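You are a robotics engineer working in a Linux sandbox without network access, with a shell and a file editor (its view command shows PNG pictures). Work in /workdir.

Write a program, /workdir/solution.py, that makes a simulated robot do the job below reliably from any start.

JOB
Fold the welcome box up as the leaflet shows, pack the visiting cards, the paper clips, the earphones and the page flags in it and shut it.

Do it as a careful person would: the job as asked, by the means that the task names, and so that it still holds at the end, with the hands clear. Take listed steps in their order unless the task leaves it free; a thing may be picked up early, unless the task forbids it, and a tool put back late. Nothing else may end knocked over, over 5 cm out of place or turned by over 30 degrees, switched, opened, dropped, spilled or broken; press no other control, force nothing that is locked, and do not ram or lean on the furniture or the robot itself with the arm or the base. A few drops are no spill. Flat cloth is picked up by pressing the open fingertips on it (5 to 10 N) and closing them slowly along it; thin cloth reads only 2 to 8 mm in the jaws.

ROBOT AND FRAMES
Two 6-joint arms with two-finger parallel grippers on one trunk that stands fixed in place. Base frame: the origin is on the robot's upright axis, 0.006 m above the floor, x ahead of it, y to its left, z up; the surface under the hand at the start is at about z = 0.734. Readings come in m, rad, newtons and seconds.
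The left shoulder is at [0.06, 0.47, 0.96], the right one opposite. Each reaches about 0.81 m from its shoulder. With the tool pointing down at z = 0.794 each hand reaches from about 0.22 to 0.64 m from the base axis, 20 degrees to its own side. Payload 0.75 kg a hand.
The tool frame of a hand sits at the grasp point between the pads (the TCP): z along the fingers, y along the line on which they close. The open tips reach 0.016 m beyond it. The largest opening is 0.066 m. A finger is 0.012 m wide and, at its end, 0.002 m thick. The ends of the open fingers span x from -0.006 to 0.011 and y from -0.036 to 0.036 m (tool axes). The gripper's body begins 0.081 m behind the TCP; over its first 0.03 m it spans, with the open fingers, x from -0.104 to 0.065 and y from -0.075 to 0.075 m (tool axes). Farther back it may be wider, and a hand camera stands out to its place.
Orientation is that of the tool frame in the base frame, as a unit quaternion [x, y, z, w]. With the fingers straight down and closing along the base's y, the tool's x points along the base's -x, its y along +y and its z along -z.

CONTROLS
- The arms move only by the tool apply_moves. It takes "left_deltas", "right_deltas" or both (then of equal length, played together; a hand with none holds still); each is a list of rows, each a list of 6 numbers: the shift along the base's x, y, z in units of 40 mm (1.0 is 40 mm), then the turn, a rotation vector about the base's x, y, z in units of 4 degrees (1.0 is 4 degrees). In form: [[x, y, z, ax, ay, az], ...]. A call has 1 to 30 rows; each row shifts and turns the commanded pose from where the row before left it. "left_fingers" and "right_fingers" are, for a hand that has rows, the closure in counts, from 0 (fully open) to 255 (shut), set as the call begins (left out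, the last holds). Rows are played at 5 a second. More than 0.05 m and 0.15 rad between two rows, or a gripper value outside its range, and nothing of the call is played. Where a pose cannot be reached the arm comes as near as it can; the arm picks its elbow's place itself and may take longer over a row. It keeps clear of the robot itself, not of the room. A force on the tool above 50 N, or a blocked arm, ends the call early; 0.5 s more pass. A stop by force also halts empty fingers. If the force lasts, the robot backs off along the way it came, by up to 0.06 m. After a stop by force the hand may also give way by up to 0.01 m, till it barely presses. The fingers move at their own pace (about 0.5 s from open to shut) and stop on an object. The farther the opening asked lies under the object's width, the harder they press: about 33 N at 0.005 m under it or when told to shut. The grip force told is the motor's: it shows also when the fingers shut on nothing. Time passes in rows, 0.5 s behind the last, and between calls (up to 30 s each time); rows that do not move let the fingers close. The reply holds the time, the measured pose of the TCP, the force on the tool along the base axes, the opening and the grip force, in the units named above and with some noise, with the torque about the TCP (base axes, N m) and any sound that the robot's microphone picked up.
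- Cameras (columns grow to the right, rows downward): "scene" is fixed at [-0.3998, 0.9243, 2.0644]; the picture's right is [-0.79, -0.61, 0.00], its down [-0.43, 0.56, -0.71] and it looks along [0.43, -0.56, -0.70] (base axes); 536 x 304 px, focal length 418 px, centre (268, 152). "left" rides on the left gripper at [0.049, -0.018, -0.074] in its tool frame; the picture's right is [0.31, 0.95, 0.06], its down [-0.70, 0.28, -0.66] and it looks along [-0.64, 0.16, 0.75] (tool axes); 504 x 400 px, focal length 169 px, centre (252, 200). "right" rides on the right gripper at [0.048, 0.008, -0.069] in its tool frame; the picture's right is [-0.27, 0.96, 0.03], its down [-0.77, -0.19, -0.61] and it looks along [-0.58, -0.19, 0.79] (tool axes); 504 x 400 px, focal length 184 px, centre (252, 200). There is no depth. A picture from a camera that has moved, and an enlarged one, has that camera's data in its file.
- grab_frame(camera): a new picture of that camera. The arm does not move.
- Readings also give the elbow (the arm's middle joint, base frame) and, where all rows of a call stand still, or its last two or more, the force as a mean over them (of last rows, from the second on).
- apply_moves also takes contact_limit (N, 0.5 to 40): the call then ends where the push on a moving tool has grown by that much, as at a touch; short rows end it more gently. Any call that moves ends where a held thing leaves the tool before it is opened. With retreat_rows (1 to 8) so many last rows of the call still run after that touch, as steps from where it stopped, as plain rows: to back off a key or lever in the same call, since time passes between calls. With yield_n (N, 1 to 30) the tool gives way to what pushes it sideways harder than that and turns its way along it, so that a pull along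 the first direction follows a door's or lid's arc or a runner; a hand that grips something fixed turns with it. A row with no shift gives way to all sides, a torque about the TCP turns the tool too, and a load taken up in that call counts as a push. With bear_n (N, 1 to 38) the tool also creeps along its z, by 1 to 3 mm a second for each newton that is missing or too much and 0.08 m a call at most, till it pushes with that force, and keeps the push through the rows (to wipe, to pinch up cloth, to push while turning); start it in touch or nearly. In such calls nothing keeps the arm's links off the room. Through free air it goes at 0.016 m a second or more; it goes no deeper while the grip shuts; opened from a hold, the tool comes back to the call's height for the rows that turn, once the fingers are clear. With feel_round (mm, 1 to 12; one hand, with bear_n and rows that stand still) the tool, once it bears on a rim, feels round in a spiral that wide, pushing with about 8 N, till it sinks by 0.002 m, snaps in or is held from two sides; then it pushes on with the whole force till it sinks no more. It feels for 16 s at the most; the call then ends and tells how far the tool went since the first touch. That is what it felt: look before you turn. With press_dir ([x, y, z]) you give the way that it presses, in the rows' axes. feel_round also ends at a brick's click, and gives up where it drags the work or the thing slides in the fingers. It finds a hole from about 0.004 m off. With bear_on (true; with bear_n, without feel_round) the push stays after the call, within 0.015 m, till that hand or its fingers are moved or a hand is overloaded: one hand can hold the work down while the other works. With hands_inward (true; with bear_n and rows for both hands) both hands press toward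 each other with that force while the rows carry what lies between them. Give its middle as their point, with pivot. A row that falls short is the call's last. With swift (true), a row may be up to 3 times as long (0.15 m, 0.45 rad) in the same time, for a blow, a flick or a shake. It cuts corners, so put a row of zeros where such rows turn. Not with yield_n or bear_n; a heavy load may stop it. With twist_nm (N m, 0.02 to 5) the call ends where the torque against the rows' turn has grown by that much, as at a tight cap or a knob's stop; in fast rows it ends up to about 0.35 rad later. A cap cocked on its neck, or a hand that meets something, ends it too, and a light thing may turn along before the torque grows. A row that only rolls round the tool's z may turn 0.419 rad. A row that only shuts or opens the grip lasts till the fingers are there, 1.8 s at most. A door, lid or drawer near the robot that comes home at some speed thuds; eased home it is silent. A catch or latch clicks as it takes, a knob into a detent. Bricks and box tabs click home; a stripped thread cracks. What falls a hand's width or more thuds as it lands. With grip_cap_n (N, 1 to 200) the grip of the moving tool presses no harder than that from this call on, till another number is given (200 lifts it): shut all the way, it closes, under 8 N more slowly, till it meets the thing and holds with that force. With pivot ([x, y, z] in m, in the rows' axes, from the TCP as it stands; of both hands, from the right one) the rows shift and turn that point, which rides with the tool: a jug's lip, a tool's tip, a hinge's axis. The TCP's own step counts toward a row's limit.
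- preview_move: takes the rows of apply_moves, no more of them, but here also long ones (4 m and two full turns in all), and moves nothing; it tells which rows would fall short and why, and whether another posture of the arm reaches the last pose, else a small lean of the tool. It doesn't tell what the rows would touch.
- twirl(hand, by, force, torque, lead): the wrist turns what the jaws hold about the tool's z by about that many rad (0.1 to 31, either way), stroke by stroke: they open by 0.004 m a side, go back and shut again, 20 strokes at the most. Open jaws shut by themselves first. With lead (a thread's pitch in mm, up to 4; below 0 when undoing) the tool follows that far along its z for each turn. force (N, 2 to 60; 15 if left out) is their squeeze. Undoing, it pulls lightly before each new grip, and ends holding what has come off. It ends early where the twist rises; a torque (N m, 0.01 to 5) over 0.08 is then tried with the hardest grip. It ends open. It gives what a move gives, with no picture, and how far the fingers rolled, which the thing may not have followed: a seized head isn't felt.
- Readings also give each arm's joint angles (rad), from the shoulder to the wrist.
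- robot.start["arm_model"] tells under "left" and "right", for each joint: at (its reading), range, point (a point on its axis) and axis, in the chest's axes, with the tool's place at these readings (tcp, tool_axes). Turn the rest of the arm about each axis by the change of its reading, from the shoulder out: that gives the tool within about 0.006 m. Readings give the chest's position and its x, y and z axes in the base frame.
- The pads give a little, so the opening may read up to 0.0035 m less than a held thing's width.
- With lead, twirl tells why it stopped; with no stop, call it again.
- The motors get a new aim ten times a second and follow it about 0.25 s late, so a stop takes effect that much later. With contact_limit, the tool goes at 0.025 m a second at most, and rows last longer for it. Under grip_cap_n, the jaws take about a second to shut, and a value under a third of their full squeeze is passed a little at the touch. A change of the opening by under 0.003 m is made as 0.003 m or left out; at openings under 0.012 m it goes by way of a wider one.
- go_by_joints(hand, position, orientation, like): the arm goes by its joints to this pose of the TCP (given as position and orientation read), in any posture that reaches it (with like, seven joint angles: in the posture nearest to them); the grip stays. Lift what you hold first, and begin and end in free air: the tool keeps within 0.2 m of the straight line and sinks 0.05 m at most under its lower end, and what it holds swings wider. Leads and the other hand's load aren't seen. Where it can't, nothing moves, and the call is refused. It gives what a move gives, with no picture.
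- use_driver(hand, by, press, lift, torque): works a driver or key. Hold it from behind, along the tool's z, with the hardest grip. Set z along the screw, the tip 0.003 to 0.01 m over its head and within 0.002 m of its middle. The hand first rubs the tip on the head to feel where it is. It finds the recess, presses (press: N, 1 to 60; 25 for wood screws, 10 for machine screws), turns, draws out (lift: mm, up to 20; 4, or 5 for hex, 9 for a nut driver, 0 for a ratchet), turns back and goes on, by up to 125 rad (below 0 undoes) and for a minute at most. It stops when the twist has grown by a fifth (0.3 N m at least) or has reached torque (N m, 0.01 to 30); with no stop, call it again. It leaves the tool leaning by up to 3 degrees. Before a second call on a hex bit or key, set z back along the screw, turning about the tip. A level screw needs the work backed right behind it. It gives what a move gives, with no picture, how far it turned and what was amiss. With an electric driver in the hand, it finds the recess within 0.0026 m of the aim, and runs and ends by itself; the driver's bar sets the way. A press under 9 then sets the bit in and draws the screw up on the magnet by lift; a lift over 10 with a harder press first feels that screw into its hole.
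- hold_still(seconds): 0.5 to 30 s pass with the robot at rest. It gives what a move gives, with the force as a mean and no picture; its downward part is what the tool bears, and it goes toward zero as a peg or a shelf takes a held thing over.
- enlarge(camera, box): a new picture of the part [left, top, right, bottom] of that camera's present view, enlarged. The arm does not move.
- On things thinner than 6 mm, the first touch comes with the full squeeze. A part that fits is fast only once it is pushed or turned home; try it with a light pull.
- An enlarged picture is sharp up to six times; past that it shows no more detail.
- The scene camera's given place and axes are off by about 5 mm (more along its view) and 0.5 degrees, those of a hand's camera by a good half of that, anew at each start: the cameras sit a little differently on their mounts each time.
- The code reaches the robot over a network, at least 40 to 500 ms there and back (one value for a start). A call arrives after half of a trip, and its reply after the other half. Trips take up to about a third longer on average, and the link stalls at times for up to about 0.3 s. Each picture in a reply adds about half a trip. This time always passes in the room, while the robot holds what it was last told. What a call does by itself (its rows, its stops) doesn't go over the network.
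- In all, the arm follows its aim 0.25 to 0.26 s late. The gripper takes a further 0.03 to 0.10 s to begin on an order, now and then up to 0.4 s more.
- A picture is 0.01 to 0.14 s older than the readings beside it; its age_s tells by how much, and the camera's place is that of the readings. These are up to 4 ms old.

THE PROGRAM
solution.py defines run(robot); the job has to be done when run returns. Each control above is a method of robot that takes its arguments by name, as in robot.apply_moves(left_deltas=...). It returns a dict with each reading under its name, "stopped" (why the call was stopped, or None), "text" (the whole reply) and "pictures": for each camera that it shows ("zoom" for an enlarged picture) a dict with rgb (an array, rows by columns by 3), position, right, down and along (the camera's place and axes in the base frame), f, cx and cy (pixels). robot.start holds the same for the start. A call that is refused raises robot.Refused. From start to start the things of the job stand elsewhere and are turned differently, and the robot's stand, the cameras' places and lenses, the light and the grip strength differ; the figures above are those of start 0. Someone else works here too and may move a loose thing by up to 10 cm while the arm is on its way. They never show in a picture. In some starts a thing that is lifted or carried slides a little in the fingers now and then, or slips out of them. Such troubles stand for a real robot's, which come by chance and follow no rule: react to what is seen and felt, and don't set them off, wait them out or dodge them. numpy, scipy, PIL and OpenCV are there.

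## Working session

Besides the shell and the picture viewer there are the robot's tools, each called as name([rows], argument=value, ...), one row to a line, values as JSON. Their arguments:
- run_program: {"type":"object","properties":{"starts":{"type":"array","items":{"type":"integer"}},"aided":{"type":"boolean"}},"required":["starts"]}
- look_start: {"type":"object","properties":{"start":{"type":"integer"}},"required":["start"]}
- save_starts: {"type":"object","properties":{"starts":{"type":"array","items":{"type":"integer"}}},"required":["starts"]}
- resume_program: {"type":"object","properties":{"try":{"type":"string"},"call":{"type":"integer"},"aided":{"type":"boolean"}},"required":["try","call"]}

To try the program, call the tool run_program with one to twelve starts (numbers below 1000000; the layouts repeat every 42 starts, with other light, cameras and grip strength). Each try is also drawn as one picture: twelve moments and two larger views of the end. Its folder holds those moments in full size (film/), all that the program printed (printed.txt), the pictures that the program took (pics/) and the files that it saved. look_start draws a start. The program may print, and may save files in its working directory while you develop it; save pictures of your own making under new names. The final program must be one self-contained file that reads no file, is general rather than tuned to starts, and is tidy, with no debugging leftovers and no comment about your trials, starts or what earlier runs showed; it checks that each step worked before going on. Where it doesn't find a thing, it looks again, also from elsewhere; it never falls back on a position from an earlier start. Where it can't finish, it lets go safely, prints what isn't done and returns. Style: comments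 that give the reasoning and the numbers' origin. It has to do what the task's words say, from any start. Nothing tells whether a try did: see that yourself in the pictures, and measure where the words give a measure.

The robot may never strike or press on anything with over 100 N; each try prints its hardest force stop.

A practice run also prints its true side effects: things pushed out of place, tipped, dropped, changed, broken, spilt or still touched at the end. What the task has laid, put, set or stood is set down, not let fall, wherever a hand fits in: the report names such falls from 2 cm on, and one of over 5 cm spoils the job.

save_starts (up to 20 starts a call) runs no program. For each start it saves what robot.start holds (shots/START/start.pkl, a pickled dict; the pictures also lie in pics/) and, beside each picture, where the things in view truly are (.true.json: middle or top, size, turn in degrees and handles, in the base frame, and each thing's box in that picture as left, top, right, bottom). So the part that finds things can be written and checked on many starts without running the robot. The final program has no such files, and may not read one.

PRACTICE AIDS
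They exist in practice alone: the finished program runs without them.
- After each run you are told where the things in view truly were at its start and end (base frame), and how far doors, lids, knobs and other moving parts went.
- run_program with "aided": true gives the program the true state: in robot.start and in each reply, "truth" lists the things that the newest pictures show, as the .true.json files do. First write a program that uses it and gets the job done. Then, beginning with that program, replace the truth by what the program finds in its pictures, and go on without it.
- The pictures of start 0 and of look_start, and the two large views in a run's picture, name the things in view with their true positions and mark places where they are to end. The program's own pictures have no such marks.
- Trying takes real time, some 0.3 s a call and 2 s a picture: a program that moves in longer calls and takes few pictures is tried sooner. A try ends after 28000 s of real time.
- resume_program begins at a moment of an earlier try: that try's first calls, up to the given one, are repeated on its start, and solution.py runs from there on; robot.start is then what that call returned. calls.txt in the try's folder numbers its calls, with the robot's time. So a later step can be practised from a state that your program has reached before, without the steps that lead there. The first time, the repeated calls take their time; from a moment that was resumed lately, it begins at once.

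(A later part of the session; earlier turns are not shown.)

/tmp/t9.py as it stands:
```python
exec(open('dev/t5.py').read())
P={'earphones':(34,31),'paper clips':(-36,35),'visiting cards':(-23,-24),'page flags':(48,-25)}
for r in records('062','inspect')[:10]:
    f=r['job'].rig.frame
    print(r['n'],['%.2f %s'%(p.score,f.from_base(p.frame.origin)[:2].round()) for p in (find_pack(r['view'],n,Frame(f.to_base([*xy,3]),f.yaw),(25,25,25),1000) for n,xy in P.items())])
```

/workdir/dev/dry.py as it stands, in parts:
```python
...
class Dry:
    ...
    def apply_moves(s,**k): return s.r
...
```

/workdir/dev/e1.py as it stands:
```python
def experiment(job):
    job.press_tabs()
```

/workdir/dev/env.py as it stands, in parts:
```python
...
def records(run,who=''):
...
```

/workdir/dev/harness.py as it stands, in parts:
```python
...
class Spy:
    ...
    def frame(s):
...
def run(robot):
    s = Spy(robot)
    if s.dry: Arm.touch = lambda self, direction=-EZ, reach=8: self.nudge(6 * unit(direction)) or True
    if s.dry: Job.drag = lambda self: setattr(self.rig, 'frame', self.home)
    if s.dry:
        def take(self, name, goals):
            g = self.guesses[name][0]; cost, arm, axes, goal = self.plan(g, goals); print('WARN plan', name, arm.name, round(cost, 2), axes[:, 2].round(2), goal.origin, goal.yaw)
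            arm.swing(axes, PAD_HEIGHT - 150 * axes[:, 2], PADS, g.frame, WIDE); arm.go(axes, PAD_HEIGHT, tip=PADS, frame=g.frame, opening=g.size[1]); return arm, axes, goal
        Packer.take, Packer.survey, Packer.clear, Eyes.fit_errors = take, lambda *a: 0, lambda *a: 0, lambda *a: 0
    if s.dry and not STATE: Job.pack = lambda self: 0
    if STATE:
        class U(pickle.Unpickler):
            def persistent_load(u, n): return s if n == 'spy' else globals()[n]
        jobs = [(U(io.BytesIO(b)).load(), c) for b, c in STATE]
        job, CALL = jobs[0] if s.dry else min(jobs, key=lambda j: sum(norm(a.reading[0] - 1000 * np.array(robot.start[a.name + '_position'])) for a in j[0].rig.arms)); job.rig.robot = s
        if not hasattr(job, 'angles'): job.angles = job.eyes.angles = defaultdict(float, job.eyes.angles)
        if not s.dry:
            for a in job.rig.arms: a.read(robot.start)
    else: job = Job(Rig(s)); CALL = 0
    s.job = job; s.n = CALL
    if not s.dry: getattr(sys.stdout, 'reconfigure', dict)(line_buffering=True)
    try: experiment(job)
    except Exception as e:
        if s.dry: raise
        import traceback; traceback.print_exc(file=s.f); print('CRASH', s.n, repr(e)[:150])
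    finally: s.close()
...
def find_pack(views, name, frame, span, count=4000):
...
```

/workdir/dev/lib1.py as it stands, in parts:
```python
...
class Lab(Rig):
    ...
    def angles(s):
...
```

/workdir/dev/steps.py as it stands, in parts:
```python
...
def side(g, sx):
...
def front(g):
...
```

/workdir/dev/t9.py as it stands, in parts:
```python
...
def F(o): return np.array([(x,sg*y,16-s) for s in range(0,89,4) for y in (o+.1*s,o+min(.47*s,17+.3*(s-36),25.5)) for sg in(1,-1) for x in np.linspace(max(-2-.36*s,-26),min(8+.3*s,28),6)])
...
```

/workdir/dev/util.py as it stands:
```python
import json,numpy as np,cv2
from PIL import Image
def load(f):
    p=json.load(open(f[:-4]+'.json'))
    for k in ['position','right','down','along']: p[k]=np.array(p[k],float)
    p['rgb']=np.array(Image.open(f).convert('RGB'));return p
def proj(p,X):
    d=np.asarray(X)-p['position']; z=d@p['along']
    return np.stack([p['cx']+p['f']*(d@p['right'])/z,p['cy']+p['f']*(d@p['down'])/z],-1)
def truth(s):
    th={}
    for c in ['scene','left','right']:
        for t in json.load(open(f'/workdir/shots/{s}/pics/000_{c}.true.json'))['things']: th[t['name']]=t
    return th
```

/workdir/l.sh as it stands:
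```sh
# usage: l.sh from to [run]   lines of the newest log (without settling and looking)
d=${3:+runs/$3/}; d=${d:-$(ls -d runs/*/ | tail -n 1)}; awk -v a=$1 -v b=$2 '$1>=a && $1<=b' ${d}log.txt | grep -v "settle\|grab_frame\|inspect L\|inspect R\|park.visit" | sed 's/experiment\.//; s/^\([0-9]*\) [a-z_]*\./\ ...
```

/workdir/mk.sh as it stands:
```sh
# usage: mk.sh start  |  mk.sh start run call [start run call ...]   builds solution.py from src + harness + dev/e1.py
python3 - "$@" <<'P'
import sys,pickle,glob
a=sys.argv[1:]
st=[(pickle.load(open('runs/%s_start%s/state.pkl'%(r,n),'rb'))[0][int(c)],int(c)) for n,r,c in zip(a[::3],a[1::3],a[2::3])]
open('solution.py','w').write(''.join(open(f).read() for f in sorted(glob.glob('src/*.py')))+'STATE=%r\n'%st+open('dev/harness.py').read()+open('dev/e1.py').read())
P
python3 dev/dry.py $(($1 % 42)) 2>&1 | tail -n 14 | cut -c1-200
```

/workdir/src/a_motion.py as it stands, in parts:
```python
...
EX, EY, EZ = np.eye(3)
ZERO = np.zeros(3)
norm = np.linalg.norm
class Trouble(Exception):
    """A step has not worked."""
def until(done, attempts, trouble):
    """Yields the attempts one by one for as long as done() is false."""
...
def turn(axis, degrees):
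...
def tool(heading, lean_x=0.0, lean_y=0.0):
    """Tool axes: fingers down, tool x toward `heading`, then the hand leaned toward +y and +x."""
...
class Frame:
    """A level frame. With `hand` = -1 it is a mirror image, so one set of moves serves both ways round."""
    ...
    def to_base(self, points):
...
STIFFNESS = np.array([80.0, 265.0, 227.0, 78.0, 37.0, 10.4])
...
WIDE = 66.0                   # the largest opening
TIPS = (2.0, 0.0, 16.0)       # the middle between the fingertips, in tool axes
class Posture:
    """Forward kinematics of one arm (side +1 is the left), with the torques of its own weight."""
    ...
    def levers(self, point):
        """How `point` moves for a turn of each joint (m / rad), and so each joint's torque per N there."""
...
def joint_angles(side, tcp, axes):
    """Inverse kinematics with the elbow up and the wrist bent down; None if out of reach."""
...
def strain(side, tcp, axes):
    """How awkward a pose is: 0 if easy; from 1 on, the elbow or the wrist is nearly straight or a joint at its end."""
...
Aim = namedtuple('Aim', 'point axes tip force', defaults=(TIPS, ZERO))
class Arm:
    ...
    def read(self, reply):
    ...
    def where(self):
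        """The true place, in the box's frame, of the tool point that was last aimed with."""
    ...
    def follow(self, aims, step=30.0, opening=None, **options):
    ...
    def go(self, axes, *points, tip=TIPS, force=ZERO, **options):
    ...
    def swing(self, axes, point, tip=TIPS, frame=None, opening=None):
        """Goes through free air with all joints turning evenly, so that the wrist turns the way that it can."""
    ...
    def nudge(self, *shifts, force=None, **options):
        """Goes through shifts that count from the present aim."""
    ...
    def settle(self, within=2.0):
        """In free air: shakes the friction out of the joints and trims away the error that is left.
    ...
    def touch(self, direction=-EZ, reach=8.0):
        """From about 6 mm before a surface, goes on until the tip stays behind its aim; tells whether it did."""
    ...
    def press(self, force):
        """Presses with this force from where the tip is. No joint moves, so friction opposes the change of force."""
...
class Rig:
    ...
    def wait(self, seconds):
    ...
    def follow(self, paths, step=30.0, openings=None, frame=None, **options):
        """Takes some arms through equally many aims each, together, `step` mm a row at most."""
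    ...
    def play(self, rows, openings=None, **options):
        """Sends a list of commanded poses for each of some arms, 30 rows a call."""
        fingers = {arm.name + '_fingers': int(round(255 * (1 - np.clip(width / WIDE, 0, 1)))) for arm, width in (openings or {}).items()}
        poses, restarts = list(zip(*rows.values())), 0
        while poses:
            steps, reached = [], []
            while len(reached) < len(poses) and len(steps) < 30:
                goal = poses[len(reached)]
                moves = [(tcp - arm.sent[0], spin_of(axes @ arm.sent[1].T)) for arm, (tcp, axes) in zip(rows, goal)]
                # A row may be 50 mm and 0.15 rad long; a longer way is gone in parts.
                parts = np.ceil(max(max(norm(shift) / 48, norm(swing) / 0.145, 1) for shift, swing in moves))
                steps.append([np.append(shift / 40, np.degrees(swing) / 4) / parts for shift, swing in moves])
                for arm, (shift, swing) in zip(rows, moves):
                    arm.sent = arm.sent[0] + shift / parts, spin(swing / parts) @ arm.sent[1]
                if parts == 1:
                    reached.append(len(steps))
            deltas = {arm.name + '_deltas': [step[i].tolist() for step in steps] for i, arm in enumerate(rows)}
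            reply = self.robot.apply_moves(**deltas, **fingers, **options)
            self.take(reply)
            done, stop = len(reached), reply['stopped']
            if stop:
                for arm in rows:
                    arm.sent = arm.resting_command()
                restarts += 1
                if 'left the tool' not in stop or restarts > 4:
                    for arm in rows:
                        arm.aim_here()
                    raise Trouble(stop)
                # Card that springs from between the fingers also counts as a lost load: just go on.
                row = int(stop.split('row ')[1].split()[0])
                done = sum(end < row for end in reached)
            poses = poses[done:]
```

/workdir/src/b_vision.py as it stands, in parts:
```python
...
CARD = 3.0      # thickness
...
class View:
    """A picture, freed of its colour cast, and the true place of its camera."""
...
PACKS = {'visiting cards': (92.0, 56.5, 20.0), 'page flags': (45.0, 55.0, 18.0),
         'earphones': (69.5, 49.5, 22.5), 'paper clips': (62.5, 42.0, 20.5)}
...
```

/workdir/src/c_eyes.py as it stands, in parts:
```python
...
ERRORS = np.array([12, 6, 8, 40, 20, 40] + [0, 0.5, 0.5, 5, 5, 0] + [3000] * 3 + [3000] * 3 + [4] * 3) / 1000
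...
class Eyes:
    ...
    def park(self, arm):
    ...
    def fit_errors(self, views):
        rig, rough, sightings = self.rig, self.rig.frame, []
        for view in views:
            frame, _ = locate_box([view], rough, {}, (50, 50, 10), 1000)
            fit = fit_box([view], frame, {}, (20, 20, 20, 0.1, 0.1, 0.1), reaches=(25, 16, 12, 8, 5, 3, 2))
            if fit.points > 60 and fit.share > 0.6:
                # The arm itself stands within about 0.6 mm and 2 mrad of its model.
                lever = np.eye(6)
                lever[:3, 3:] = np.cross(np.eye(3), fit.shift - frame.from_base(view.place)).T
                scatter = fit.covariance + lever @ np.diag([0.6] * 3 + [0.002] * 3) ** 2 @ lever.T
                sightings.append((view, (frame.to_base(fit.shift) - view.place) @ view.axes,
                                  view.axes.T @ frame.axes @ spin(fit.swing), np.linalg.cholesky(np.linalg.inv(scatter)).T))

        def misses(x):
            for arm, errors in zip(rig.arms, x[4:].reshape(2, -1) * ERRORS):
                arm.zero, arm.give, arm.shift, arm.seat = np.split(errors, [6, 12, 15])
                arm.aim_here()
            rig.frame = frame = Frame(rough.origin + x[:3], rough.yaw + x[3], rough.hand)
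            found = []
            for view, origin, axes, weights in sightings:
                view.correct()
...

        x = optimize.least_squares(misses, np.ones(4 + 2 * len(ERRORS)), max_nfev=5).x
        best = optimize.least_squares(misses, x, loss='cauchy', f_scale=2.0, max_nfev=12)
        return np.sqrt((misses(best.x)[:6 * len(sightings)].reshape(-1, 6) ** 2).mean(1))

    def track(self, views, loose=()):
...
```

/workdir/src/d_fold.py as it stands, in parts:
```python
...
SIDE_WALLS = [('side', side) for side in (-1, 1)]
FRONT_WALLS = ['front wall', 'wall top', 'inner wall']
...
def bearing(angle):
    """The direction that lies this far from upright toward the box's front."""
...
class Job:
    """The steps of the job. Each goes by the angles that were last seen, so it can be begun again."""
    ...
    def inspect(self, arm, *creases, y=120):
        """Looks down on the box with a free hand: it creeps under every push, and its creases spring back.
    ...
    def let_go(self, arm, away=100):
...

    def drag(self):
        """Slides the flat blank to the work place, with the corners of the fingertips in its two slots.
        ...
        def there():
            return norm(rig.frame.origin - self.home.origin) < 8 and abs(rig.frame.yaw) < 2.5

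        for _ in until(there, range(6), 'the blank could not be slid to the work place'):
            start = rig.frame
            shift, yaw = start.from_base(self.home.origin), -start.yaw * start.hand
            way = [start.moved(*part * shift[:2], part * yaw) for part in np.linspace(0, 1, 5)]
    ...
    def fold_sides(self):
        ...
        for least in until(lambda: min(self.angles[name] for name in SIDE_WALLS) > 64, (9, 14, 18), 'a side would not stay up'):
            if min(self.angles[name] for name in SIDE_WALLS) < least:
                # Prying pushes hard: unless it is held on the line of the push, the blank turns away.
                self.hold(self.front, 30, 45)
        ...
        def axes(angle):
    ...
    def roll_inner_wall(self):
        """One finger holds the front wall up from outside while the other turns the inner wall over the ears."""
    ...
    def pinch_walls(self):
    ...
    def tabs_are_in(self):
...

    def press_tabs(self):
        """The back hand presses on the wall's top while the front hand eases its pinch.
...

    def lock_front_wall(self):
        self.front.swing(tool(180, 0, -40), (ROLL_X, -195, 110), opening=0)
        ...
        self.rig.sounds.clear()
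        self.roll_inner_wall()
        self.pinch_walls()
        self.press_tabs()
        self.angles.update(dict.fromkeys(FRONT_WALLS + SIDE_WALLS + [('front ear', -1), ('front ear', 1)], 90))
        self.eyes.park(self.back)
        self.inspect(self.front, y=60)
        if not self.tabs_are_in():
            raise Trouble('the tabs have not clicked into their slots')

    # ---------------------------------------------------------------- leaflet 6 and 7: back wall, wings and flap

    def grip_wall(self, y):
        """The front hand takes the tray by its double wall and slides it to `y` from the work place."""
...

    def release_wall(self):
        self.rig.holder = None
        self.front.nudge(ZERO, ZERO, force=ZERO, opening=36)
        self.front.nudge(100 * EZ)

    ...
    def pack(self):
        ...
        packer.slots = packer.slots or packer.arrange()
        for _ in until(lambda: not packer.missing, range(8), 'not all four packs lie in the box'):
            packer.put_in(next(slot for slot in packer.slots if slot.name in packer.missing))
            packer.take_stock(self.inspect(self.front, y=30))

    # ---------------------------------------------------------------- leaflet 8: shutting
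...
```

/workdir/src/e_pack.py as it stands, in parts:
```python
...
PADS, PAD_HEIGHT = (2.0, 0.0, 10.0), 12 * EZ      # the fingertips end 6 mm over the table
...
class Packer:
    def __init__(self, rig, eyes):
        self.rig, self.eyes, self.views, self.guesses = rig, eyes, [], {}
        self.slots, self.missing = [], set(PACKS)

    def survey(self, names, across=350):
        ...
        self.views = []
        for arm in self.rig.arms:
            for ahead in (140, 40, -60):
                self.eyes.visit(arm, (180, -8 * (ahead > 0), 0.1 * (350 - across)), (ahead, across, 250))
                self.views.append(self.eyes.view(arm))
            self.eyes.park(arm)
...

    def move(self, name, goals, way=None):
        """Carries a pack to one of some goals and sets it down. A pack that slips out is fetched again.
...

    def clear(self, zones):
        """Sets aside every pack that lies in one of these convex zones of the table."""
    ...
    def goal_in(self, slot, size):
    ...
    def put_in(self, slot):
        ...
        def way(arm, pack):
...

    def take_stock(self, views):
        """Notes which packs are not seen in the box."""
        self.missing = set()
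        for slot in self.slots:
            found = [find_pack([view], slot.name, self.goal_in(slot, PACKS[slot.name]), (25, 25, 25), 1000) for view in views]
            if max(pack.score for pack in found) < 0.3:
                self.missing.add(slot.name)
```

```bash
cd /workdir
python3 - <<'EOF'
s=open('dev/t9.py').read()
exec(s[:s.index('out=[]')])
aR=tool(180,0); tR=np.array([38,-78,4])-aR@TIPS; R=cKDTree(tR+np.vstack([B,F(6)])@aR.T)
for xl,lx,ly in product((-55,-65),(-10,-18),(15,22,30)):
    a=tool(90,lx,ly); t=np.array([xl,-76,52])-a@TIPS
    d=R.query(t+np.vstack([B,F(0)])@a.T)[0].min()
    q=joint_angles(1,O+t,a);P=Posture(1,q);L=P.levers(P.tcp+P.axes@TIPS);f=-24*bearing(-ly);Q=Posture(1,q+L@f/STIFFNESS)
    print(xl,lx,ly,round(d),round(strain(1,O+t,a),2),Q.tcp-P.tcp,round(R.query(Q.tcp-O+np.vstack([B,F(0)])@Q.axes.T)[0].min()),L@f)
EOF
```

```text
-55 -10 15 9 0.0 [-21.9  10.2 -40.4] 1 [ 1.8 13.4  6.3  0.6  0.3  0. ]
-55 -10 22 8 0.0 [-26.7   6.2 -37.2] 1 [ 2.6 12.4  5.4  0.5  0.4  0. ]
-55 -10 30 8 0.12 [-31.9   1.1 -32.6] 2 [ 3.5 11.1  4.1  0.3  0.5  0. ]
-55 -18 15 16 0.0 [-21.7  11.3 -40.9] 1 [ 1.8 13.4  6.3  1.1  0.4  0. ]
-55 -18 22 15 0.03 [-26.1   7.2 -37.5] 2 [ 2.6 12.4  5.3  0.8  0.5  0. ]
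-55 -18 30 15 0.47 [-31.1   2.3 -33.2] 4 [ 3.5 11.1  4.   0.5  0.6  0. ]
-65 -10 15 17 0.0 [-21.1  10.7 -39.7] 2 [ 1.7 13.3  6.2  0.6  0.3  0. ]
-65 -10 22 16 0.0 [-25.7   6.7 -36.5] 2 [ 2.5 12.3  5.3  0.5  0.4  0. ]
-65 -10 30 17 0.15 [-30.7   1.8 -32. ] 1 [ 3.4 11.   4.   0.3  0.5  0. ]
-65 -18 15 24 0.0 [-20.9  11.6 -40.1] 5 [ 1.7 13.3  6.3  1.1  0.4  0. ]
-65 -18 22 23 0.04 [-25.    7.6 -36.7] 9 [ 2.5 12.3  5.2  0.8  0.4  0. ]
-65 -18 30 23 0.53 [-29.7   2.8 -32.4] 13 [ 3.4 11.   3.9  0.5  0.6  0. ]
```

```bash
cd /workdir && python3 - <<'EOF'
s=open('src/d_fold.py').read()
a=s.index("    def press_tabs(self):"); b=s.index("    def lock_front_wall(self):")
s=s[:a]+'''    def bear_on_wall(self, newtons):
        """The back hand presses on the inner wall's top with the middle of its fingertips' 12 mm edge, square to that edge."""
        arm, axes, ridge = self.back, tool(90, -20, 24), np.array([-66.0, -76.0, 54.0])

        def seated():
            return norm((arm.where() - ridge)[1:]) < 5

        for _ in range(5):
            if not seated():
                arm.nudge(ZERO, max(75 - arm.where()[2], 0) * EZ, force=ZERO)
                arm.go(axes, ridge + 30 * EZ, ridge + 12 * EZ, step=8)
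                arm.settle(1.2)
                arm.go(axes, ridge - 6 * EZ, step=3)       # so far out, the tip trails its aim by that much
            arm.press(-newtons * bearing(-24))
            if seated():
                return
        raise Trouble('the fingertips keep sliding off the front wall')

    def press_tabs(self):
        """The pinch takes the tabs half a mm past their slots; as it opens, they spring back and are pressed in."""
        self.let_go(self.back, 0)
        self.back.go(tool(90, -20, 24), (-66, 30, 100), (-66, -30, 90), step=15, opening=0)
        # Too light a push lets the tabs pass over their slots, and too hard a one holds them fast on the base.
        for newtons in (18, 24, 14, 28, 22, 32):
            self.bear_on_wall(newtons)
            if not self.tabs_are_in():
                self.front.nudge(*[ZERO] * 5, opening=0, grip_cap_n=15)
            self.front.nudge(*[ZERO] * 5, force=ZERO, opening=13, grip_cap_n=200)
            if self.tabs_are_in():
                break
        self.bear_on_wall(max(newtons + 4, 26))
        self.rig.wait(10)
        self.let_go(self.back, 150)
        self.release_wall()

'''+s[b:]
open('src/d_fold.py','w').write(s)
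EOF
sh mk.sh 16 068 277; for n in 0 2 3 5; do grep -n "let_go L\|let_go R\|press_tabs" runs/068_start$n/log.txt | grep -m1 -B1 "press_tabs" | cut -c1-120; done
```

```text
    with contextlib.redirect_stdout(b): solution.run(Dry())
                                        ~~~~~~~~~~~~^^^^^^^
  File "/workdir/solution.py", line 1795, in run
    try: experiment(job)
         ~~~~~~~~~~^^^^^
  File "/workdir/solution.py", line 1832, in experiment
    job.press_tabs()
    ~~~~~~~~~~~~~~^^
  File "/workdir/solution.py", line 1162, in press_tabs
    self.bear_on_wall(newtons)
    ~~~~~~~~~~~~~~~~~^^^^^^^^^
  File "/workdir/solution.py", line 1154, in bear_on_wall
    raise Trouble('the fingertips keep sliding off the front wall')
solution.Trouble: the fingertips keep sliding off the front wall
419:381 raise_front_wall.let_go L 4,68,112.5 e2,-1,-1 F-4,6,2  box0,5,0 
478:438 press_tabs.let_go L 2,80,148.5 e1,2,-1 F-2,0,3 LB76 WT70 IW110 tab-75.7,3.2 box4,4,0 
316:288 raise_front_wall.let_go R 4,70,114.2 e2,1,1 F-5,5,3  box-1,5,1 
370:340 press_tabs.let_go R 4,83,145.1 e3,3,-5 F0,0,3 RB70 WT71 IW109 tab-75.6,3.0 box5,3,1 
356:326 raise_front_wall.let_go L 5,71,113.0 e0,2,-1 F-5,6,3  box-7,-1,0 
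402:370 press_tabs.let_go L 5,79,145.5 e2,2,-4 F-1,-1,4 LB72 IW109 tab-75.5,3.0 
361:330 raise_front_wall.let_go L 0,71,114.3 e1,1,1 F-6,5,2  
415:382 press_tabs.let_go L -1,78,145.7 e-1,2,-3 F1,0,5 LS91 RS91 LB78 RB78 WT72 tab-75.6,3.0 box-4,-1,-1 
```

resume_program(try="068_start16", call=277, aided=true)

```text
start 16: the program ran to its end; ended at 655 s after 20 calls; force stops 0; side effects: none; picture: runs/071_start16/film.png
truly, at the start (base frame, m): welcome box middle [0.366, -0.017, 0.749], turned -2.0 degrees; visiting cards middle [0.567, 0.383, 0.758], turned -18.0 degrees; welcome box inside top [0.366, -0.015, 0.751], turned -2.0 degrees; paper clips middle [0.58, -0.365, 0.757], turned 79.0 degrees; earphones middle [0.421, -0.372, 0.759], turned 132.0 degrees; page flags middle [0.61, 0.256, 0.756], turned 101.0 degrees; welcome box back wall middle [0.371, 0.089, 0.749], turned to -0.0 degrees (shut 90.0, open 0.0); welcome box left back ear middle [0.26, 0.093, 0.749], turned to 0.0 degrees (shut 90.0, open 0.0); welcome box lid middle [0.375, 0.19, 0.749], turned to 0.0 degrees (shut 90.0, open 0.0); welcome box left lid wing middle [0.274, 0.197, 0.749], turned to 0.0 degrees (shut 90.0, open 0.0); welcome box left side middle [0.255, -0.013, 0.749], turned to 0.0 degrees (shut 90.0, open 0.0); welcome box right back ear middle [0.482, 0.084, 0.749], turned to 0.0 degrees (shut 90.0, open 0.0); welcome box right lid wing middle [0.476, 0.189, 0.749], turned to 0.0 degrees (shut 90.0, open 0.0); welcome box lid flap middle [0.379, 0.286, 0.749], turned to 0.0 degrees (shut 90.0, open 0.0); welcome box inner wall middle [0.36, -0.179, 0.749], turned to 0.0 degrees (shut 90.0, open 0.0); welcome box wall top middle [0.361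, -0.151, 0.749], turned to -0.0 degrees (shut 90.0, open 0.0)
truly, at the end (base frame, m): welcome box middle [0.403, -0.001, 0.749], turned 0.0 degrees; visiting cards middle [0.567, 0.383, 0.758], turned -18.0 degrees; welcome box inside top [0.403, 0.0, 0.751], turned 0.0 degrees; paper clips middle [0.58, -0.365, 0.757], turned 79.0 degrees; earphones middle [0.421, -0.372, 0.759], turned 132.0 degrees; page flags middle [0.61, 0.256, 0.756], turned 101.0 degrees; welcome box wall top middle [0.404, -0.08, 0.799], turned to 82.2 degrees (shut 90.0, open 0.0); welcome box right front ear middle [0.461, -0.08, 0.774], turned to 89.6 degrees (shut 90.0, open 0.0); welcome box inner wall middle [0.404, -0.076, 0.775], turned to 96.9 degrees (shut 90.0, open 0.0); welcome box front wall middle [0.404, -0.083, 0.774], turned to 89.5 degrees (shut 90.0, open 0.0); welcome box right side middle [0.49, -0.001, 0.774], turned to 88.8 degrees (shut 90.0, open 0.0); welcome box left back ear middle [0.343, 0.082, 0.774], turned to 78.4 degrees (shut 90.0, open 0.0); welcome box left side middle [0.316, -0.002, 0.774], turned to 88.8 degrees (shut 90.0, open 0.0); welcome box right back ear middle [0.463, 0.083, 0.774], turned to 78.2 degrees (shut 90.0, open 0.0); welcome box back wall middle [0.403, 0.105, 0.749], turned to -0.0 degrees (shut 90.0, open 0.0); welcome box left lid wing middle [0.302, 0.209, 0.749], turned to 0.0 degrees (shut 90.0, open 0.0)
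truly, parts that move: welcome box back wall turns from 90 (shut) to 0 (open) degrees: -0 at the start, -1.4 to -0 on the way, -0 at the end; welcome box left back ear turns from 90 (shut) to 0 (open) degrees: 0 at the start, 0 to 87.6 on the way, 78.4 at the end; welcome box lid turns from 90 (shut) to 0 (open) degrees: 0 at the start, 0 to 0 on the way, -0 at the end; welcome box left lid wing turns from 90 (shut) to 0 (open) degrees: 0 at the start, 0 to 0 on the way, 0 at the end; welcome box left side turns from 90 (shut) to 0 (open) degrees: 0 at the start, 0 to 91.9 on the way, 88.8 at the end; welcome box right back ear turns from 90 (shut) to 0 (open) degrees: 0 at the start, 0 to 87 on the way, 78.2 at the end; welcome box right lid wing turns from 90 (shut) to 0 (open) degrees: 0 at the start, 0 to 0 on the way, 0 at the end; welcome box lid flap turns from 90 (shut) to 0 (open) degrees: 0 at the start, 0 to 0 on the way, 0 at the end
```

```bash
cd /workdir && sh l.sh 277 330
```

```text
278 let_go L 2,77,145.3 e0,2,-4 F0,0,5 LS91 RS92 RF90 LB78 RB78 FW90 WT66 IW114 tab-75.6,3.5 box-2,-2,0 
279 press_tabs L -68,-28,85.6 e-2,2,-4 F3,-7,-1 w0.0 box-2,-1,0 
280 bear_on_wall L -67,-28,85.7 e-1,2,-4 F3,-7,-1 
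281 bear_on_wall L -67,-74,62.0 e-1,2,-4 F-1,1,-2 tab-75.5,3.5 
286 bear_on_wall L -67,-75,52.6 e-1,1,5 F3,-7,-6 WT67 IW113 tab-75.6,3.4 
287 press L -67,-76,52.6 e0,-1,-0 f0,-7,-16 F-3,0,-16 WT68 IW112 BW-1 tab-75.6,3.3 box-2,-2,1 tilt1 
288 press_tabs R 35,-79,5.8 e0,-1,0 f0,0,-8 F7,7,-14 w8.4 WT69 IW111 tab-75.5,3.3 
289 press_tabs R 35,-79,3.4 e0,0,-2 F7,8,-2 w12.4 RS91 WT70 IW108 tab-73.9,3.2 box-2,-3,0 tilt1 
290 press L -67,-76,52.4 e0,0,-0 f0,-10,-22 F-1,-8,-18 box-2,-3,0 
291 press_tabs R 35,-79,3.4 e0,-1,-2 F4,6,-1 w8.4 LS90 WT71 IW109 BW-1 tab-75.6,3.0 box-3,-2,1 tilt1 
292 press_tabs R 35,-79,3.1 e0,-1,-3 F4,4,-0 w12.4 LS89 RS89 WT81 IW98 tab-74.4,2.0 box-3,-2,1 click click
293 press L -68,-77,51.2 e0,-1,0 f0,-11,-26 F-4,-3,-22 BW-1 box-3,-2,1 tilt2 
294 press_tabs FW89 WT82 IW97 box-4,-3,1 tilt1 
295 let_go L -64,73,165.5 e3,-1,4 F-4,6,-0 FW90 box-3,-3,1 
296 release_wall R 35,-79,2.8 e1,0,-3 F-2,1,1 w35.6 box-4,-3,0 
297 release_wall R 35,-79,103.6 e0,-1,-2 F0,0,4 
```

```bash
cd /workdir
sed -n 75,320p src/b_vision.py; cat dev/dry.py
```

```text
    """A camera's colour cast: the table and the walls are nearly grey, and they are the palest things in view."""
    colours = picture['rgb'].reshape(-1, 3) + 3.0
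    white = np.median(colours[colours.min(1) >= np.percentile(colours.min(1), 75)], axis=0)
    return white / white[1]


class View:
    """A picture, freed of its colour cast, and the true place of its camera."""

    def __init__(self, picture, white, arm=None):
        self.colour = cv2.GaussianBlur(np.float32((picture['rgb'] + 3.0) / white), (0, 0), 0.7)
        self.colour /= np.percentile(self.colour[..., 0], 85)       # the table, or the card, comes to about 1
        self.focal, self.centre = picture['f'], np.array([picture['cx'], picture['cy']]) - 0.5
        (self.place, self.axes), self.arm = camera_pose(picture), arm
        if arm:
            axes = self.axes @ arm.mount[1].T
            self.q = joint_angles(arm.side, self.place - axes @ arm.mount[0], axes)
            self.correct()

    def correct(self):
        (tcp, axes), mount, seat = self.arm.true_pose(self.q), self.arm.mount, self.arm.seat
        self.place, self.axes = tcp + axes @ (mount[0] + seat[:3]), axes @ spin(seat[3:]) @ mount[1]

    def depth(self, points):
        return (points - self.place) @ self.axes[:, 2]

    def pixels(self, points):
        seen = (points - self.place) @ self.axes
        return self.centre + self.focal * seen[..., :2] / np.maximum(seen[..., 2:], 1.0)

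    def card(self):
        """+1 where the picture shows brown card, -1 where it shows something else, 0 where it is dark (an arm)."""
        red, green, blue = np.log(cv2.GaussianBlur(self.colour, (0, 0), 1.0)).transpose(2, 0, 1)
        # Against the table, the card has 9 to 21 % more red than green and 16 to 46 % more green than blue.
        brown = (red - blue > 0.17) & (red - green > 0.03) & (red - green < 0.4)
        return np.float32(np.where(brown, 1.0 * (red > -1.0), -1.0 * (red > -0.75)))

    def cuts(self):
        """From 0 to 1, how much each pixel looks like a cut edge of the card, with its dark and light flutes."""
        contrast = cv2.morphologyEx(np.log(self.colour[..., 2]), cv2.MORPH_GRADIENT, np.ones((3, 3)))
        # The black arms also make sharp edges; unlike the flutes, they are dark over more than a few pixels.
        arms = cv2.dilate(cv2.erode(np.uint8(self.colour[..., 0] < 0.3), np.ones((4, 4))), np.ones((11, 11)))
        return np.float32((contrast / 0.35).clip(0, 1) * (cv2.dilate(self.card(), np.ones((5, 5))) > 0) * (arms == 0))

    def table(self):
        """1 where the picture shows bare table: grey, light and even."""
        colour = np.log(cv2.GaussianBlur(self.colour, (0, 0), 1.5))
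        steps = cv2.morphologyEx(colour[..., 1], cv2.MORPH_GRADIENT, np.ones((5, 5)))
        return np.float32((np.ptp(colour, axis=2) < 0.15) & (colour[..., 1] > -0.75) & (steps < 0.08))


def sample(image, pixels):
    """The image at a 2-D array of pixels; 0 outside it."""
    return cv2.remap(image, np.float32(np.clip(pixels, -9, 9999)), None, cv2.INTER_LINEAR)


def search(score, middle, span, count=4000):
    """The best place within middle +- span, by ever finer random trials round the best so far."""
    rng, span = np.random.default_rng(0), np.array(span, float)
    trials = middle + span * rng.uniform(-1, 1, (count, len(span)))
    jitter = span / count ** (1 / np.count_nonzero(span))
    for kept in (40, 20, 10):
        best = trials[np.argsort(-score(trials))[:kept]]
        trials = np.vstack([best, best.repeat(1000 // kept, axis=0) + jitter * rng.normal(size=(1000, len(span)))])
        trials, jitter = np.clip(trials, middle - span, middle + span), jitter / 2
    scores = score(trials)
    return trials[scores.argmax()], scores.max()


def placed(points, poses):
    """Points (or one set for each pose) laid at each of some level poses (x, y, yaw)."""
    x, y, yaw = poses.T[:3, :, None]
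    u, v, z = np.moveaxis(points, -1, 0)
    return np.stack(np.broadcast_arrays(x + cos(yaw) * u - sin(yaw) * v, y + sin(yaw) * u + cos(yaw) * v, z), axis=-1)


def locate_box(views, frame, angles, span, count=4000):
    """Roughly, the frame in which the box covers most card and least else, and the net share that is card."""
    points, masks = folded(angles, FACES), [view.card() for view in views]

    def score(poses):
        laid = frame.to_base(placed(points, poses))
        return sum(sample(mask, view.pixels(laid)).mean(1) for view, mask in zip(views, masks)) / len(views)

    pose, share = search(score, ZERO, span, count)
    return frame.moved(*pose), share


def silhouette(view, rim):
    """1 where the box should be in a picture; `rim` begins with its rim points on both faces of the card."""
    covered = np.zeros(view.colour.shape[:2], np.float32)
    for own in np.split(rim[:2], np.cumsum([len(points) for points, _ in RIMS.values()])[:-1], axis=1):
        in_front = own[view.depth(own) > 30]
        if len(in_front):
            cv2.fillConvexPoly(covered, cv2.convexHull(np.int32(np.round(view.pixels(in_front)))), 1.0)
    return covered


def card_edges(view, rim, reach):
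    """Looks across the box's expected silhouette for the step from card to table.

    `rim` holds each rim point on the card's upper and lower face, a little along the edge and a little inward.
    Gives which points were found, on which face, where in the picture, and the picture's way across the edge.
    """
    upper, lower, ahead, inward = view.pixels(rim)
    along = (ahead - upper) / np.maximum(norm(ahead - upper, axis=1), 1e-9)[:, None]
    across = along[:, ::-1] * [1, -1]
    across *= np.sign(((upper - inward) * across).sum(1))[:, None]
    face = (((lower - upper) * across).sum(1) > 0).astype(int)
    expected, in_front = np.where(face[:, None], lower, upper), view.depth(rim[0]) > 30
    free = np.flatnonzero(in_front & (sample(silhouette(view, rim), (expected + 2.5 * across)[None])[0] < 0.5))
    # Profiles in half pixels, with 3 pixels more at each end to judge the colours on both sides.
    # A dark background is an arm more often than the floor, so it is trusted only once the fit is close.
    darkest, reach = 0.33 * (reach > 4), np.clip(reach * view.focal / view.depth(rim[0, free]), 2, 40)[:, None]
    offsets = np.arange(-43, 43.1, 0.5)
    profile = sum(sample(view.colour, (expected + k * along)[free, None] + offsets[:, None] * across[free, None]) for k in (-1, 0, 1)) / 3
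    brown, light = np.log((profile[..., 0] + 0.01) / (profile[..., 2] + 0.01)), ndimage.minimum_filter1d(profile[..., 0], 13)
    slope = ndimage.gaussian_filter1d(profile[..., 2] - profile[..., 0], 1.5, order=1)
    inside, outside = np.roll(brown, 6, axis=1), np.roll(brown, -6, axis=1)
    fitting = (inside - outside > 0.15) & (inside > 0.17) & (inside < 1.0) & (outside < 0.2) & (light > darkest) & (abs(offsets) <= reach)
    merit = slope * fitting * np.exp(-0.5 * (offsets / reach) ** 2)
    rows = np.flatnonzero(merit.max(1) > 0.004)
    peak, found = merit[rows].argmax(1), free[rows]
    before, top, after = (slope[rows, peak + k] for k in (-1, 0, 1))
    offset = offsets[peak] + 0.5 * np.clip((before - after) / (2 * (before - 2 * top + after) - 1e-9), -1, 1)
    return found, face[found], expected[found] + offset[:, None] * across[found], across[found]


# The rim points as card_edges() wants them.
RIM_MARKS = {name: np.array([points + CARD / 2 * EZ, points - CARD / 2 * EZ, points + CARD / 2 * EZ + np.cross(EZ, normals),
                             points + CARD / 2 * EZ - normals]) for name, (points, normals) in RIMS.items()}
Fit = namedtuple('Fit', 'shift swing angles covariance points share')


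def fit_box(views, frame, angles, spread, loose=(), reaches=(12, 8, 5, 3, 2)):
    """Fits the box's silhouette to some pictures: its shift and turn (rad) in `frame`, and the `loose` creases.

    `spread` is how far each of these may be expected to be off.
    """
    spread = np.array(spread, float)

    def bent(x):
        return {**angles, **{name: angles.get(name, 0) + more for name, more in zip(loose, x[6:])}}

    def rim(x):
        return frame.to_base(folded(bent(x), RIM_MARKS) @ spin(x[3:6]).T + x[:3])

    def misses(x):
        """How far each edge point that was found lies from the silhouette, in mm."""
        marks = rim(x)
        return np.concatenate([((view.pixels(marks[face, found]) - seen) * across).sum(1) * view.depth(marks[0, found]) / view.focal
                               for view, (found, face, seen, across) in zip(views, edges)])

    x = np.zeros(len(spread))
    for reach in reaches:
        edges = [card_edges(view, rim(x), reach) for view in views]
        slopes = np.transpose([(misses(x + step) - misses(x)) / step.sum() for step in np.diag(spread / 1000)])
        for _ in range(3):      # Gauss-Newton steps in which far-off points count for little
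            miss = misses(x)
            weighted = slopes.T / ((reach / 4) ** 2 + miss ** 2)
            covariance = np.linalg.inv(weighted @ slopes + np.diag(spread ** -2))
            x = x - covariance @ (weighted @ miss + x / spread ** 2)
    near = abs(misses(x)) < 1.5
    return Fit(x[:3], x[3:6], bent(x), covariance, near.sum(), near.sum() / max(len(near), 1))


def scan_creases(views, frame, angles, names):
    """Three distinct bends of one crease, or of two in a row, at which the cut edges of what hangs on them are seen best."""
    hanging, steps = [names[0]], np.arange(-8.0, 116.0, 2 * len(names))
    for other, panel in BLANK.items():
        if panel.parent in hanging:
            hanging.append(other)
    free = {name: RIMS[name][0][RIMS[name][1] @ BLANK[name].out > -0.9] for name in hanging}
    trials = np.array(list(product(steps, repeat=len(names))))
    edges = np.array([folded({**angles, **dict(zip(names, trial))}, free) for trial in trials])
    scores = sum((sample(view.cuts(), view.pixels(frame.to_base(edges))) ** 2).mean(1) for view in views) * (edges[..., 2].min(1) > -2)
    for _ in range(3):
        best = trials[scores.argmax()]
        scores = scores - (abs(trials - best).max(1) < 15)
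        yield dict(zip(names, best))


def card_covered(views, frame, angles):
    """How many more pixels of card than of other things the box's silhouette covers."""
    rim = frame.to_base(folded(angles, RIM_MARKS))
    return sum((view.card() * silhouette(view, rim)).sum() for view in views)


# The four packs' sizes along and across the jaws, and their heights; each is up to 9 % larger or smaller.
PACKS = {'visiting cards': (92.0, 56.5, 20.0), 'page flags': (45.0, 55.0, 18.0),
         'earphones': (69.5, 49.5, 22.5), 'paper clips': (62.5, 42.0, 20.5)}
# A pack as it is seen: `frame` lies under its middle.
Pack = namedtuple('Pack', 'name frame size score')
SIDES = np.array([EX, EY, -EX, -EY])


def pack_looks(view, name, distance):
    """Two images: how much each pixel is of a pack's colour, and how much it looks like the print on it."""
    red, green, blue = np.log(view.colour).transpose(2, 0, 1)
    line = np.ones([int(np.clip(12 * view.focal / distance, 5, 25))] * 2)       # a line of print is under 12 mm high
    if name == 'visiting cards':        # white is about 20 % lighter than the table
        marks = cv2.morphologyEx(green + blue, cv2.MORPH_BLACKHAT, line)
        return np.minimum(np.minimum(red, green), blue).clip(-0.8) / 0.2, ((marks - 0.15) / 0.2).clip(0, 1)
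    likeness = {'page flags': (green - red) / 0.4, 'paper clips': (red - green - 0.2) / 0.5,
                'earphones': np.minimum((0.62 - view.colour.max(2)) / 0.25, (0.4 + blue - red) / 0.2)}[name]
    marks = cv2.morphologyEx(green + blue, cv2.MORPH_TOPHAT, line)
    return likeness.clip(0, 1), ((marks - 0.5) / 0.4).clip(0, 1)


def find_pack(views, name, frame, span, count=4000):
    """The likeliest place of a pack near `frame`: its colour ends at all four sides, and it has print on top.

    Blocks of the same colours lie about, but they are smaller and carry no print.
    """
    white, size = name == 'visiting cards', np.array(PACKS[name])
    looks = [(view, *pack_looks(view, name, norm(frame.origin - view.place))) for view in views]
    rim = np.array([side + part * np.cross(EZ, side) for side in SIDES for part in np.linspace(-0.8, 0.8, 6)]) / 2
    top, out = np.array([(x, y, 1.0) for x in np.linspace(-0.25, 0.25, 6) for y in np.linspace(-0.25, 0.25, 6)]), SIDES.repeat(6, axis=0)

    def evidence(poses, margins, view, likeness, marks):
        """For each pose, the step of colour at each of the four sides, and the share of print."""
        def at(image, points):
            return sample(image, view.pixels(frame.to_base(placed(points, poses))))

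        sizes = size * np.pad(poses[:, None, 3:], ((0, 0), (0, 0), (0, 1)), constant_values=1)
        foot = placed(rim * sizes, poses)
        # Where the camera sees a side face, the colour ends at the foot; white sides are as grey as the table.
        facing = ((frame.from_base(view.place) - foot) * (placed(rim * sizes + out, poses) - foot)).sum(2, keepdims=True) > 0
        edge = rim * sizes + size[2] * EZ * (white | ~facing)
        steps = np.mean([(at(likeness + 9, edge - margin * out) - at(likeness - 9, edge + margin * out) - 18).clip(0, 1) for margin in margins], axis=0)
        return np.column_stack([steps.reshape(-1, 4, 6).mean(2), at(marks, top * sizes).mean(1)])

    def score(poses, margins):
        found = np.mean([evidence(poses, margins, *look) for look in looks], axis=0)
        return (found[:, :4].mean(1) + found[:, :4].min(1)) / 2 * (0.4 + 6 * found[:, 4]).clip(0, 1)

    rough, _ = search(lambda poses: score(poses, [6]), [0, 0, 0, 1, 1], (*span, 0, 0), count)
    best, merit = search(lambda poses: score(poses, [1, 2, 4]), rough, (7, 7, 12, 0.11, 0.11), 2000)
    return Pack(name, frame.moved(*best[:3]), size * [*best[3:], 1], merit)
import sys,pickle,importlib.util,numpy as np,io,contextlib
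sys.path.insert(0,'dev')
n=int(sys.argv[1])
class Dry:
    Refused=KeyError
    def __init__(s):
        s.start=pickle.load(open(f'shots/{n}/start.pkl','rb'));s.r=dict(s.start);s.r['text']='heard: click, click';s.r['stopped']=None
    def apply_moves(s,**k): return s.r
    def hold_still(s,**k): return s.r
    def grab_frame(s,**k): return dict(pictures=s.r['pictures'])
    def enlarge(s,**k): return dict(pictures={'zoom':s.r['pictures']['scene']})
b=io.StringIO(); sys.path.insert(0,'.'); import solution
try:
    with contextlib.redirect_stdout(b): solution.run(Dry())
finally: print('\n'.join(l for l in b.getvalue().split('\n') if 'UNREACH' in l or 'WARN' in l)[:1800] or 'dry ok')
```

```bash
cd /workdir && nproc && free -g | head -2 && cat > dev/t10.py <<'EOF'
exec(open('dev/env.py').read())
R=records(sys.argv[1],'calibrate'); j=R[-1]['job']; views=[]
for r in R:
    arm={a.name:a for a in j.rig.arms}[r['cam']]; views.append(View(r['pic'],j.eyes.white[r['cam']],arm))
res=j.eyes.fit_errors(views)
print(sys.argv[1],len(res),res,[round(abs(np.r_[a.zero,a.give,a.shift,a.seat]/np.maximum(ERRORS,1e-9)).max(),1) for a in j.rig.arms])
EOF
for n in 0 2 3 5 16; do python3 dev/t10.py 068_start$n & done; wait
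```

```text
2
               total        used        free      shared  buff/cache   available
Mem:               3           0           3           0           0           3
068_start3 20 [0.4 0.5 0.4 0.4 0.8 0.7 0.3 0.5 0.7 0.4 0.2 0.6 0.5 0.7 0.6 1.2 0.6 0.7 0.2 0.5] [np.float64(1.3), np.float64(2.2)]
068_start16 20 [0.7 0.2 1.  0.4 1.  0.3 0.7 0.9 0.9 0.6 0.6 1.3 0.2 0.8 1.1 0.4 1.  0.6 1.1 0.5] [np.float64(2.0), np.float64(1.8)]
068_start2 20 [0.5 0.5 0.5 0.5 0.4 0.6 0.3 0.5 0.5 0.6 0.5 0.8 0.7 0.6 0.8 0.3 0.4 1.  1.  0.5] [np.float64(2.3), np.float64(2.4)]
068_start5 20 [0.4 0.4 0.7 0.4 0.7 0.5 0.4 0.7 0.7 0.6 0.6 0.9 0.2 0.5 0.5 0.2 0.3 0.7 0.7 0.1] [np.float64(1.8), np.float64(1.6)]
068_start0 20 [0.8 0.2 0.5 0.3 0.2 0.2 0.4 0.3 0.7 0.5 0.5 0.6 0.7 0.4 0.4 3.9 0.3 0.5 0.2 0.3] [np.float64(1.8), np.float64(2.1)]
```

```bash
cd /workdir && python3 - <<'EOF'
def sub(f,*pairs):
    s=open(f).read()
    for a,b in zip(pairs[::2],pairs[1::2]):
        assert s.count(a)==1,(f,a,s.count(a))
        s=s.replace(a,b)
    open(f,'w').write(s)
open('dev/sub.py','w').write('''def sub(f,*pairs):
    s=open(f).read()
    for a,b in zip(pairs[::2],pairs[1::2]):
        assert s.count(a)==1,(f,a,s.count(a))
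        s=s.replace(a,b)
    open(f,'w').write(s)
def between(f,a,b,new):
    s=open(f).read();i=s.index(a);j=s.index(b,i+1) if b else len(s)
    open(f,'w').write(s[:i]+new+s[j:])
''')
exec(open('dev/sub.py').read())
sub('src/a_motion.py',
"""            steps, reached = [], []
""","""            steps, reached, before = [], [], [arm.sent for arm in rows]
""",
"""            reply = self.robot.apply_moves(**deltas, **fingers, **options)
""","""            try:
                reply = self.robot.apply_moves(**deltas, **fingers, **options)
            except self.robot.Refused as refusal:
                for arm, sent in zip(rows, before):
                    arm.sent = sent
                raise Trouble(refusal) from refusal
""")
sub('src/c_eyes.py',
"""        for arm in self.rig.arms:
            self.park(arm)
        for arm in self.rig.arms:
            for lean""","""        for arm in self.rig.arms:
            self.park(arm)
        for arm in self.rig.arms:
            for lean""",
"""        best = optimize.least_squares(misses, x, loss='cauchy', f_scale=2.0, max_nfev=12)
        return np.sqrt((misses(best.x)[:6 * len(sightings)].reshape(-1, 6) ** 2).mean(1))
""","""        x = optimize.least_squares(misses, x, loss='cauchy', f_scale=2.0, max_nfev=12).x
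        # All misses count in standard deviations. They get large if the blank was moved between the looks.
        scatter = np.sqrt((misses(x)[:6 * len(sightings)].reshape(-1, 6) ** 2).mean(1))
        if (scatter < 2.5).sum() < 0.75 * len(views) or abs(x[4:]).max() > 5:
            misses(0 * x)
            raise Trouble('the looks at the blank do not agree')
""")
sub('src/d_fold.py',
"    def drag(self):","    def drag(self, within=8):",
"< 8 and abs(rig.frame.yaw) < 2.5","< within and abs(rig.frame.yaw) < 0.3 * within",
"""            start = rig.frame
""","""            if rig.holder:
                self.let_go(rig.holder)
            self.eyes.park(self.back)
            start = rig.frame
""",
"""            if min(self.angles[name] for name in SIDE_WALLS) < least:
""","""            self.drag(20)
            if min(self.angles[name] for name in SIDE_WALLS) < least:
""",
"force=ZERO, opening=13, grip_cap_n=200)","force=ZERO, opening=15, grip_cap_n=200)",
"""        self.bear_on_wall(max(newtons + 4, 26))
        self.rig.wait(10)
        self.let_go(self.back, 150)
        self.release_wall()
""","""        self.bear_on_wall(36)
        self.rig.wait(10)
        self.let_go(self.back, 150)
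""",
"arm.press(-newtons * bearing(-24))","arm.press(-newtons * bearing(-18))",
"""        self.roll_inner_wall()
        self.pinch_walls()
        self.press_tabs()
        self.angles.update(dict.fromkeys(FRONT_WALLS + SIDE_WALLS + [('front ear', -1), ('front ear', 1)], 90))
        self.eyes.park(self.back)
        self.inspect(self.front, y=60)
        if not self.tabs_are_in():
            raise Trouble('the tabs have not clicked into their slots')
""","""        try:
            self.roll_inner_wall()
            self.pinch_walls()
            self.angles.update(dict.fromkeys(FRONT_WALLS + SIDE_WALLS + [('front ear', -1), ('front ear', 1)], 90))
            self.press_tabs()
        finally:
            self.release_wall(WIDE)     # a wall that springs out would wedge itself between narrower fingers
        if not self.tabs_are_in():
            raise Trouble('the tabs have not clicked into their slots')
        self.eyes.park(self.back)
        self.inspect(self.front, y=60)
""",
"""    def release_wall(self):
        self.rig.holder = None
        self.front.nudge(ZERO, ZERO, force=ZERO, opening=36)
""","""    def release_wall(self, opening=36):
        self.rig.holder = None
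        self.front.nudge(ZERO, ZERO, force=ZERO, opening=opening)
""",
"""        for _ in until(lambda: not packer.missing, range(8), 'not all four packs lie in the box'):
            packer.put_in(next(slot for slot in packer.slots if slot.name in packer.missing))
            packer.take_stock(self.inspect(self.front, y=30))
""","""        for _ in until(lambda: packer.take_stock(self.inspect(self.front, y=30)), range(8), 'not all four packs lie in the box'):
            packer.put_in(packer.empty[0])
""")
between('src/e_pack.py',"    def move(self","    def clear(self",'''    def carry(self, arm, pack, path, down):
        """Takes a gripped pack along a path and sets it down; tells whether it stayed in the fingers."""
        def held():
            return arm.opening > pack.size[1] - 8

        def way_back():
            return path[np.argmin([norm(aim.point - arm.tcp) for aim in path])::-1]

        legs = [lambda: arm.follow(path[1:2], 10, frame=Frame()), lambda: arm.swing(path[2].axes, path[2].point, PADS, Frame()),
                lambda: arm.follow(path[2:], 15, frame=Frame()), lambda: arm.settle(1.2), lambda: arm.follow(down, 4, frame=Frame())]
        try:
            while legs and held():
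                legs.pop(0)()
        except Trouble:
            for aim in way_back():      # the pack must not be let go in the air
                arm.swing(aim.axes, aim.point, PADS, Frame())
            raise
        arrived = held()
        arm.nudge(ZERO, ZERO, ZERO, opening=max(arm.opening, pack.size[1]) + 4, grip_cap_n=200)
        if not legs:
            arm.nudge(25 * EZ, step=5)
        if len(legs) < 3:
            arm.follow(path[:1:-1], 20, frame=Frame())
        arm.nudge(max(120 - arm.where()[2], 0) * EZ)
        self.eyes.park(arm)
        return arrived

    def move(self, name, goals, way=None):
        """Brings a pack to one of some goals. A pack that slips out is fetched again.

        `way` gives the pack's path through free air and then its way down, as places of its foot,
        each with the hand's lean toward its own side.
        """
        for _ in range(5):
            arm, axes, goal = self.take(name, goals)
            pack = self.guesses[name][0]
            paths = way(arm, pack) if way else ([(goal.origin + 42 * EZ, 0)], [(goal.origin - 2 * EZ, 0)])
            over, down = ([Aim(foot + PAD_HEIGHT, turn(EX, -lean * arm.side) @ goal.axes @ axes, PADS) for foot, lean in path] for path in paths)
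            start = pack.frame.to_base(PAD_HEIGHT)
            up = [Aim(np.append(start[:2], height), pack.frame.axes @ axes, PADS) for height in (start[2], over[0].point[2])]
            if self.carry(arm, pack, up + over, down):
                self.guesses[name] = [pack._replace(frame=goal)]
                return
        raise Trouble('the %s kept slipping out of the fingers' % name)

''')
between('src/e_pack.py',"    def take_stock",None,'''    def take_stock(self, views):
        """Notes the slots whose packs are not seen in the box, in their place or elsewhere; tells whether all are in."""
        def is_in(slot):
            searches = (self.goal_in(slot, PACKS[slot.name]), (25, 25, 25), 1000), (Frame(self.rig.frame.to_base(CARD * EZ)), (65, 55, 90), 6000)
            return any(find_pack([view], slot.name, *where).score > 0.3 for where in searches for view in views)

        self.empty = [slot for slot in self.slots if not is_in(slot)]
        return not self.empty
''')
sub('src/e_pack.py',"self.slots, self.missing = [], set(PACKS)","self.slots, self.empty = [], []")
sub('dev/harness.py',"    if s.dry: Job.drag = lambda self: setattr(self.rig, 'frame', self.home)","    if s.dry: Job.drag = lambda self, within=0: setattr(self.rig, 'frame', self.home); Job.bear_on_wall = lambda self, n: self.back.go(tool(90, -20, 24), (-66, -76, 54))")
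EOF
printf 'def experiment(job):\n    job.do()\n' > dev/e1.py; sh mk.sh 1
```

```text
WARN 96 fold_sides.fold hands 8 table 15 platform 95 [-64, 55, 32] [0, -52, 3]
WARN 372 fold_lid_panels.fold hands 9 table 45 platform 106 [-53, 248, 12] [0, 156, 3]
```

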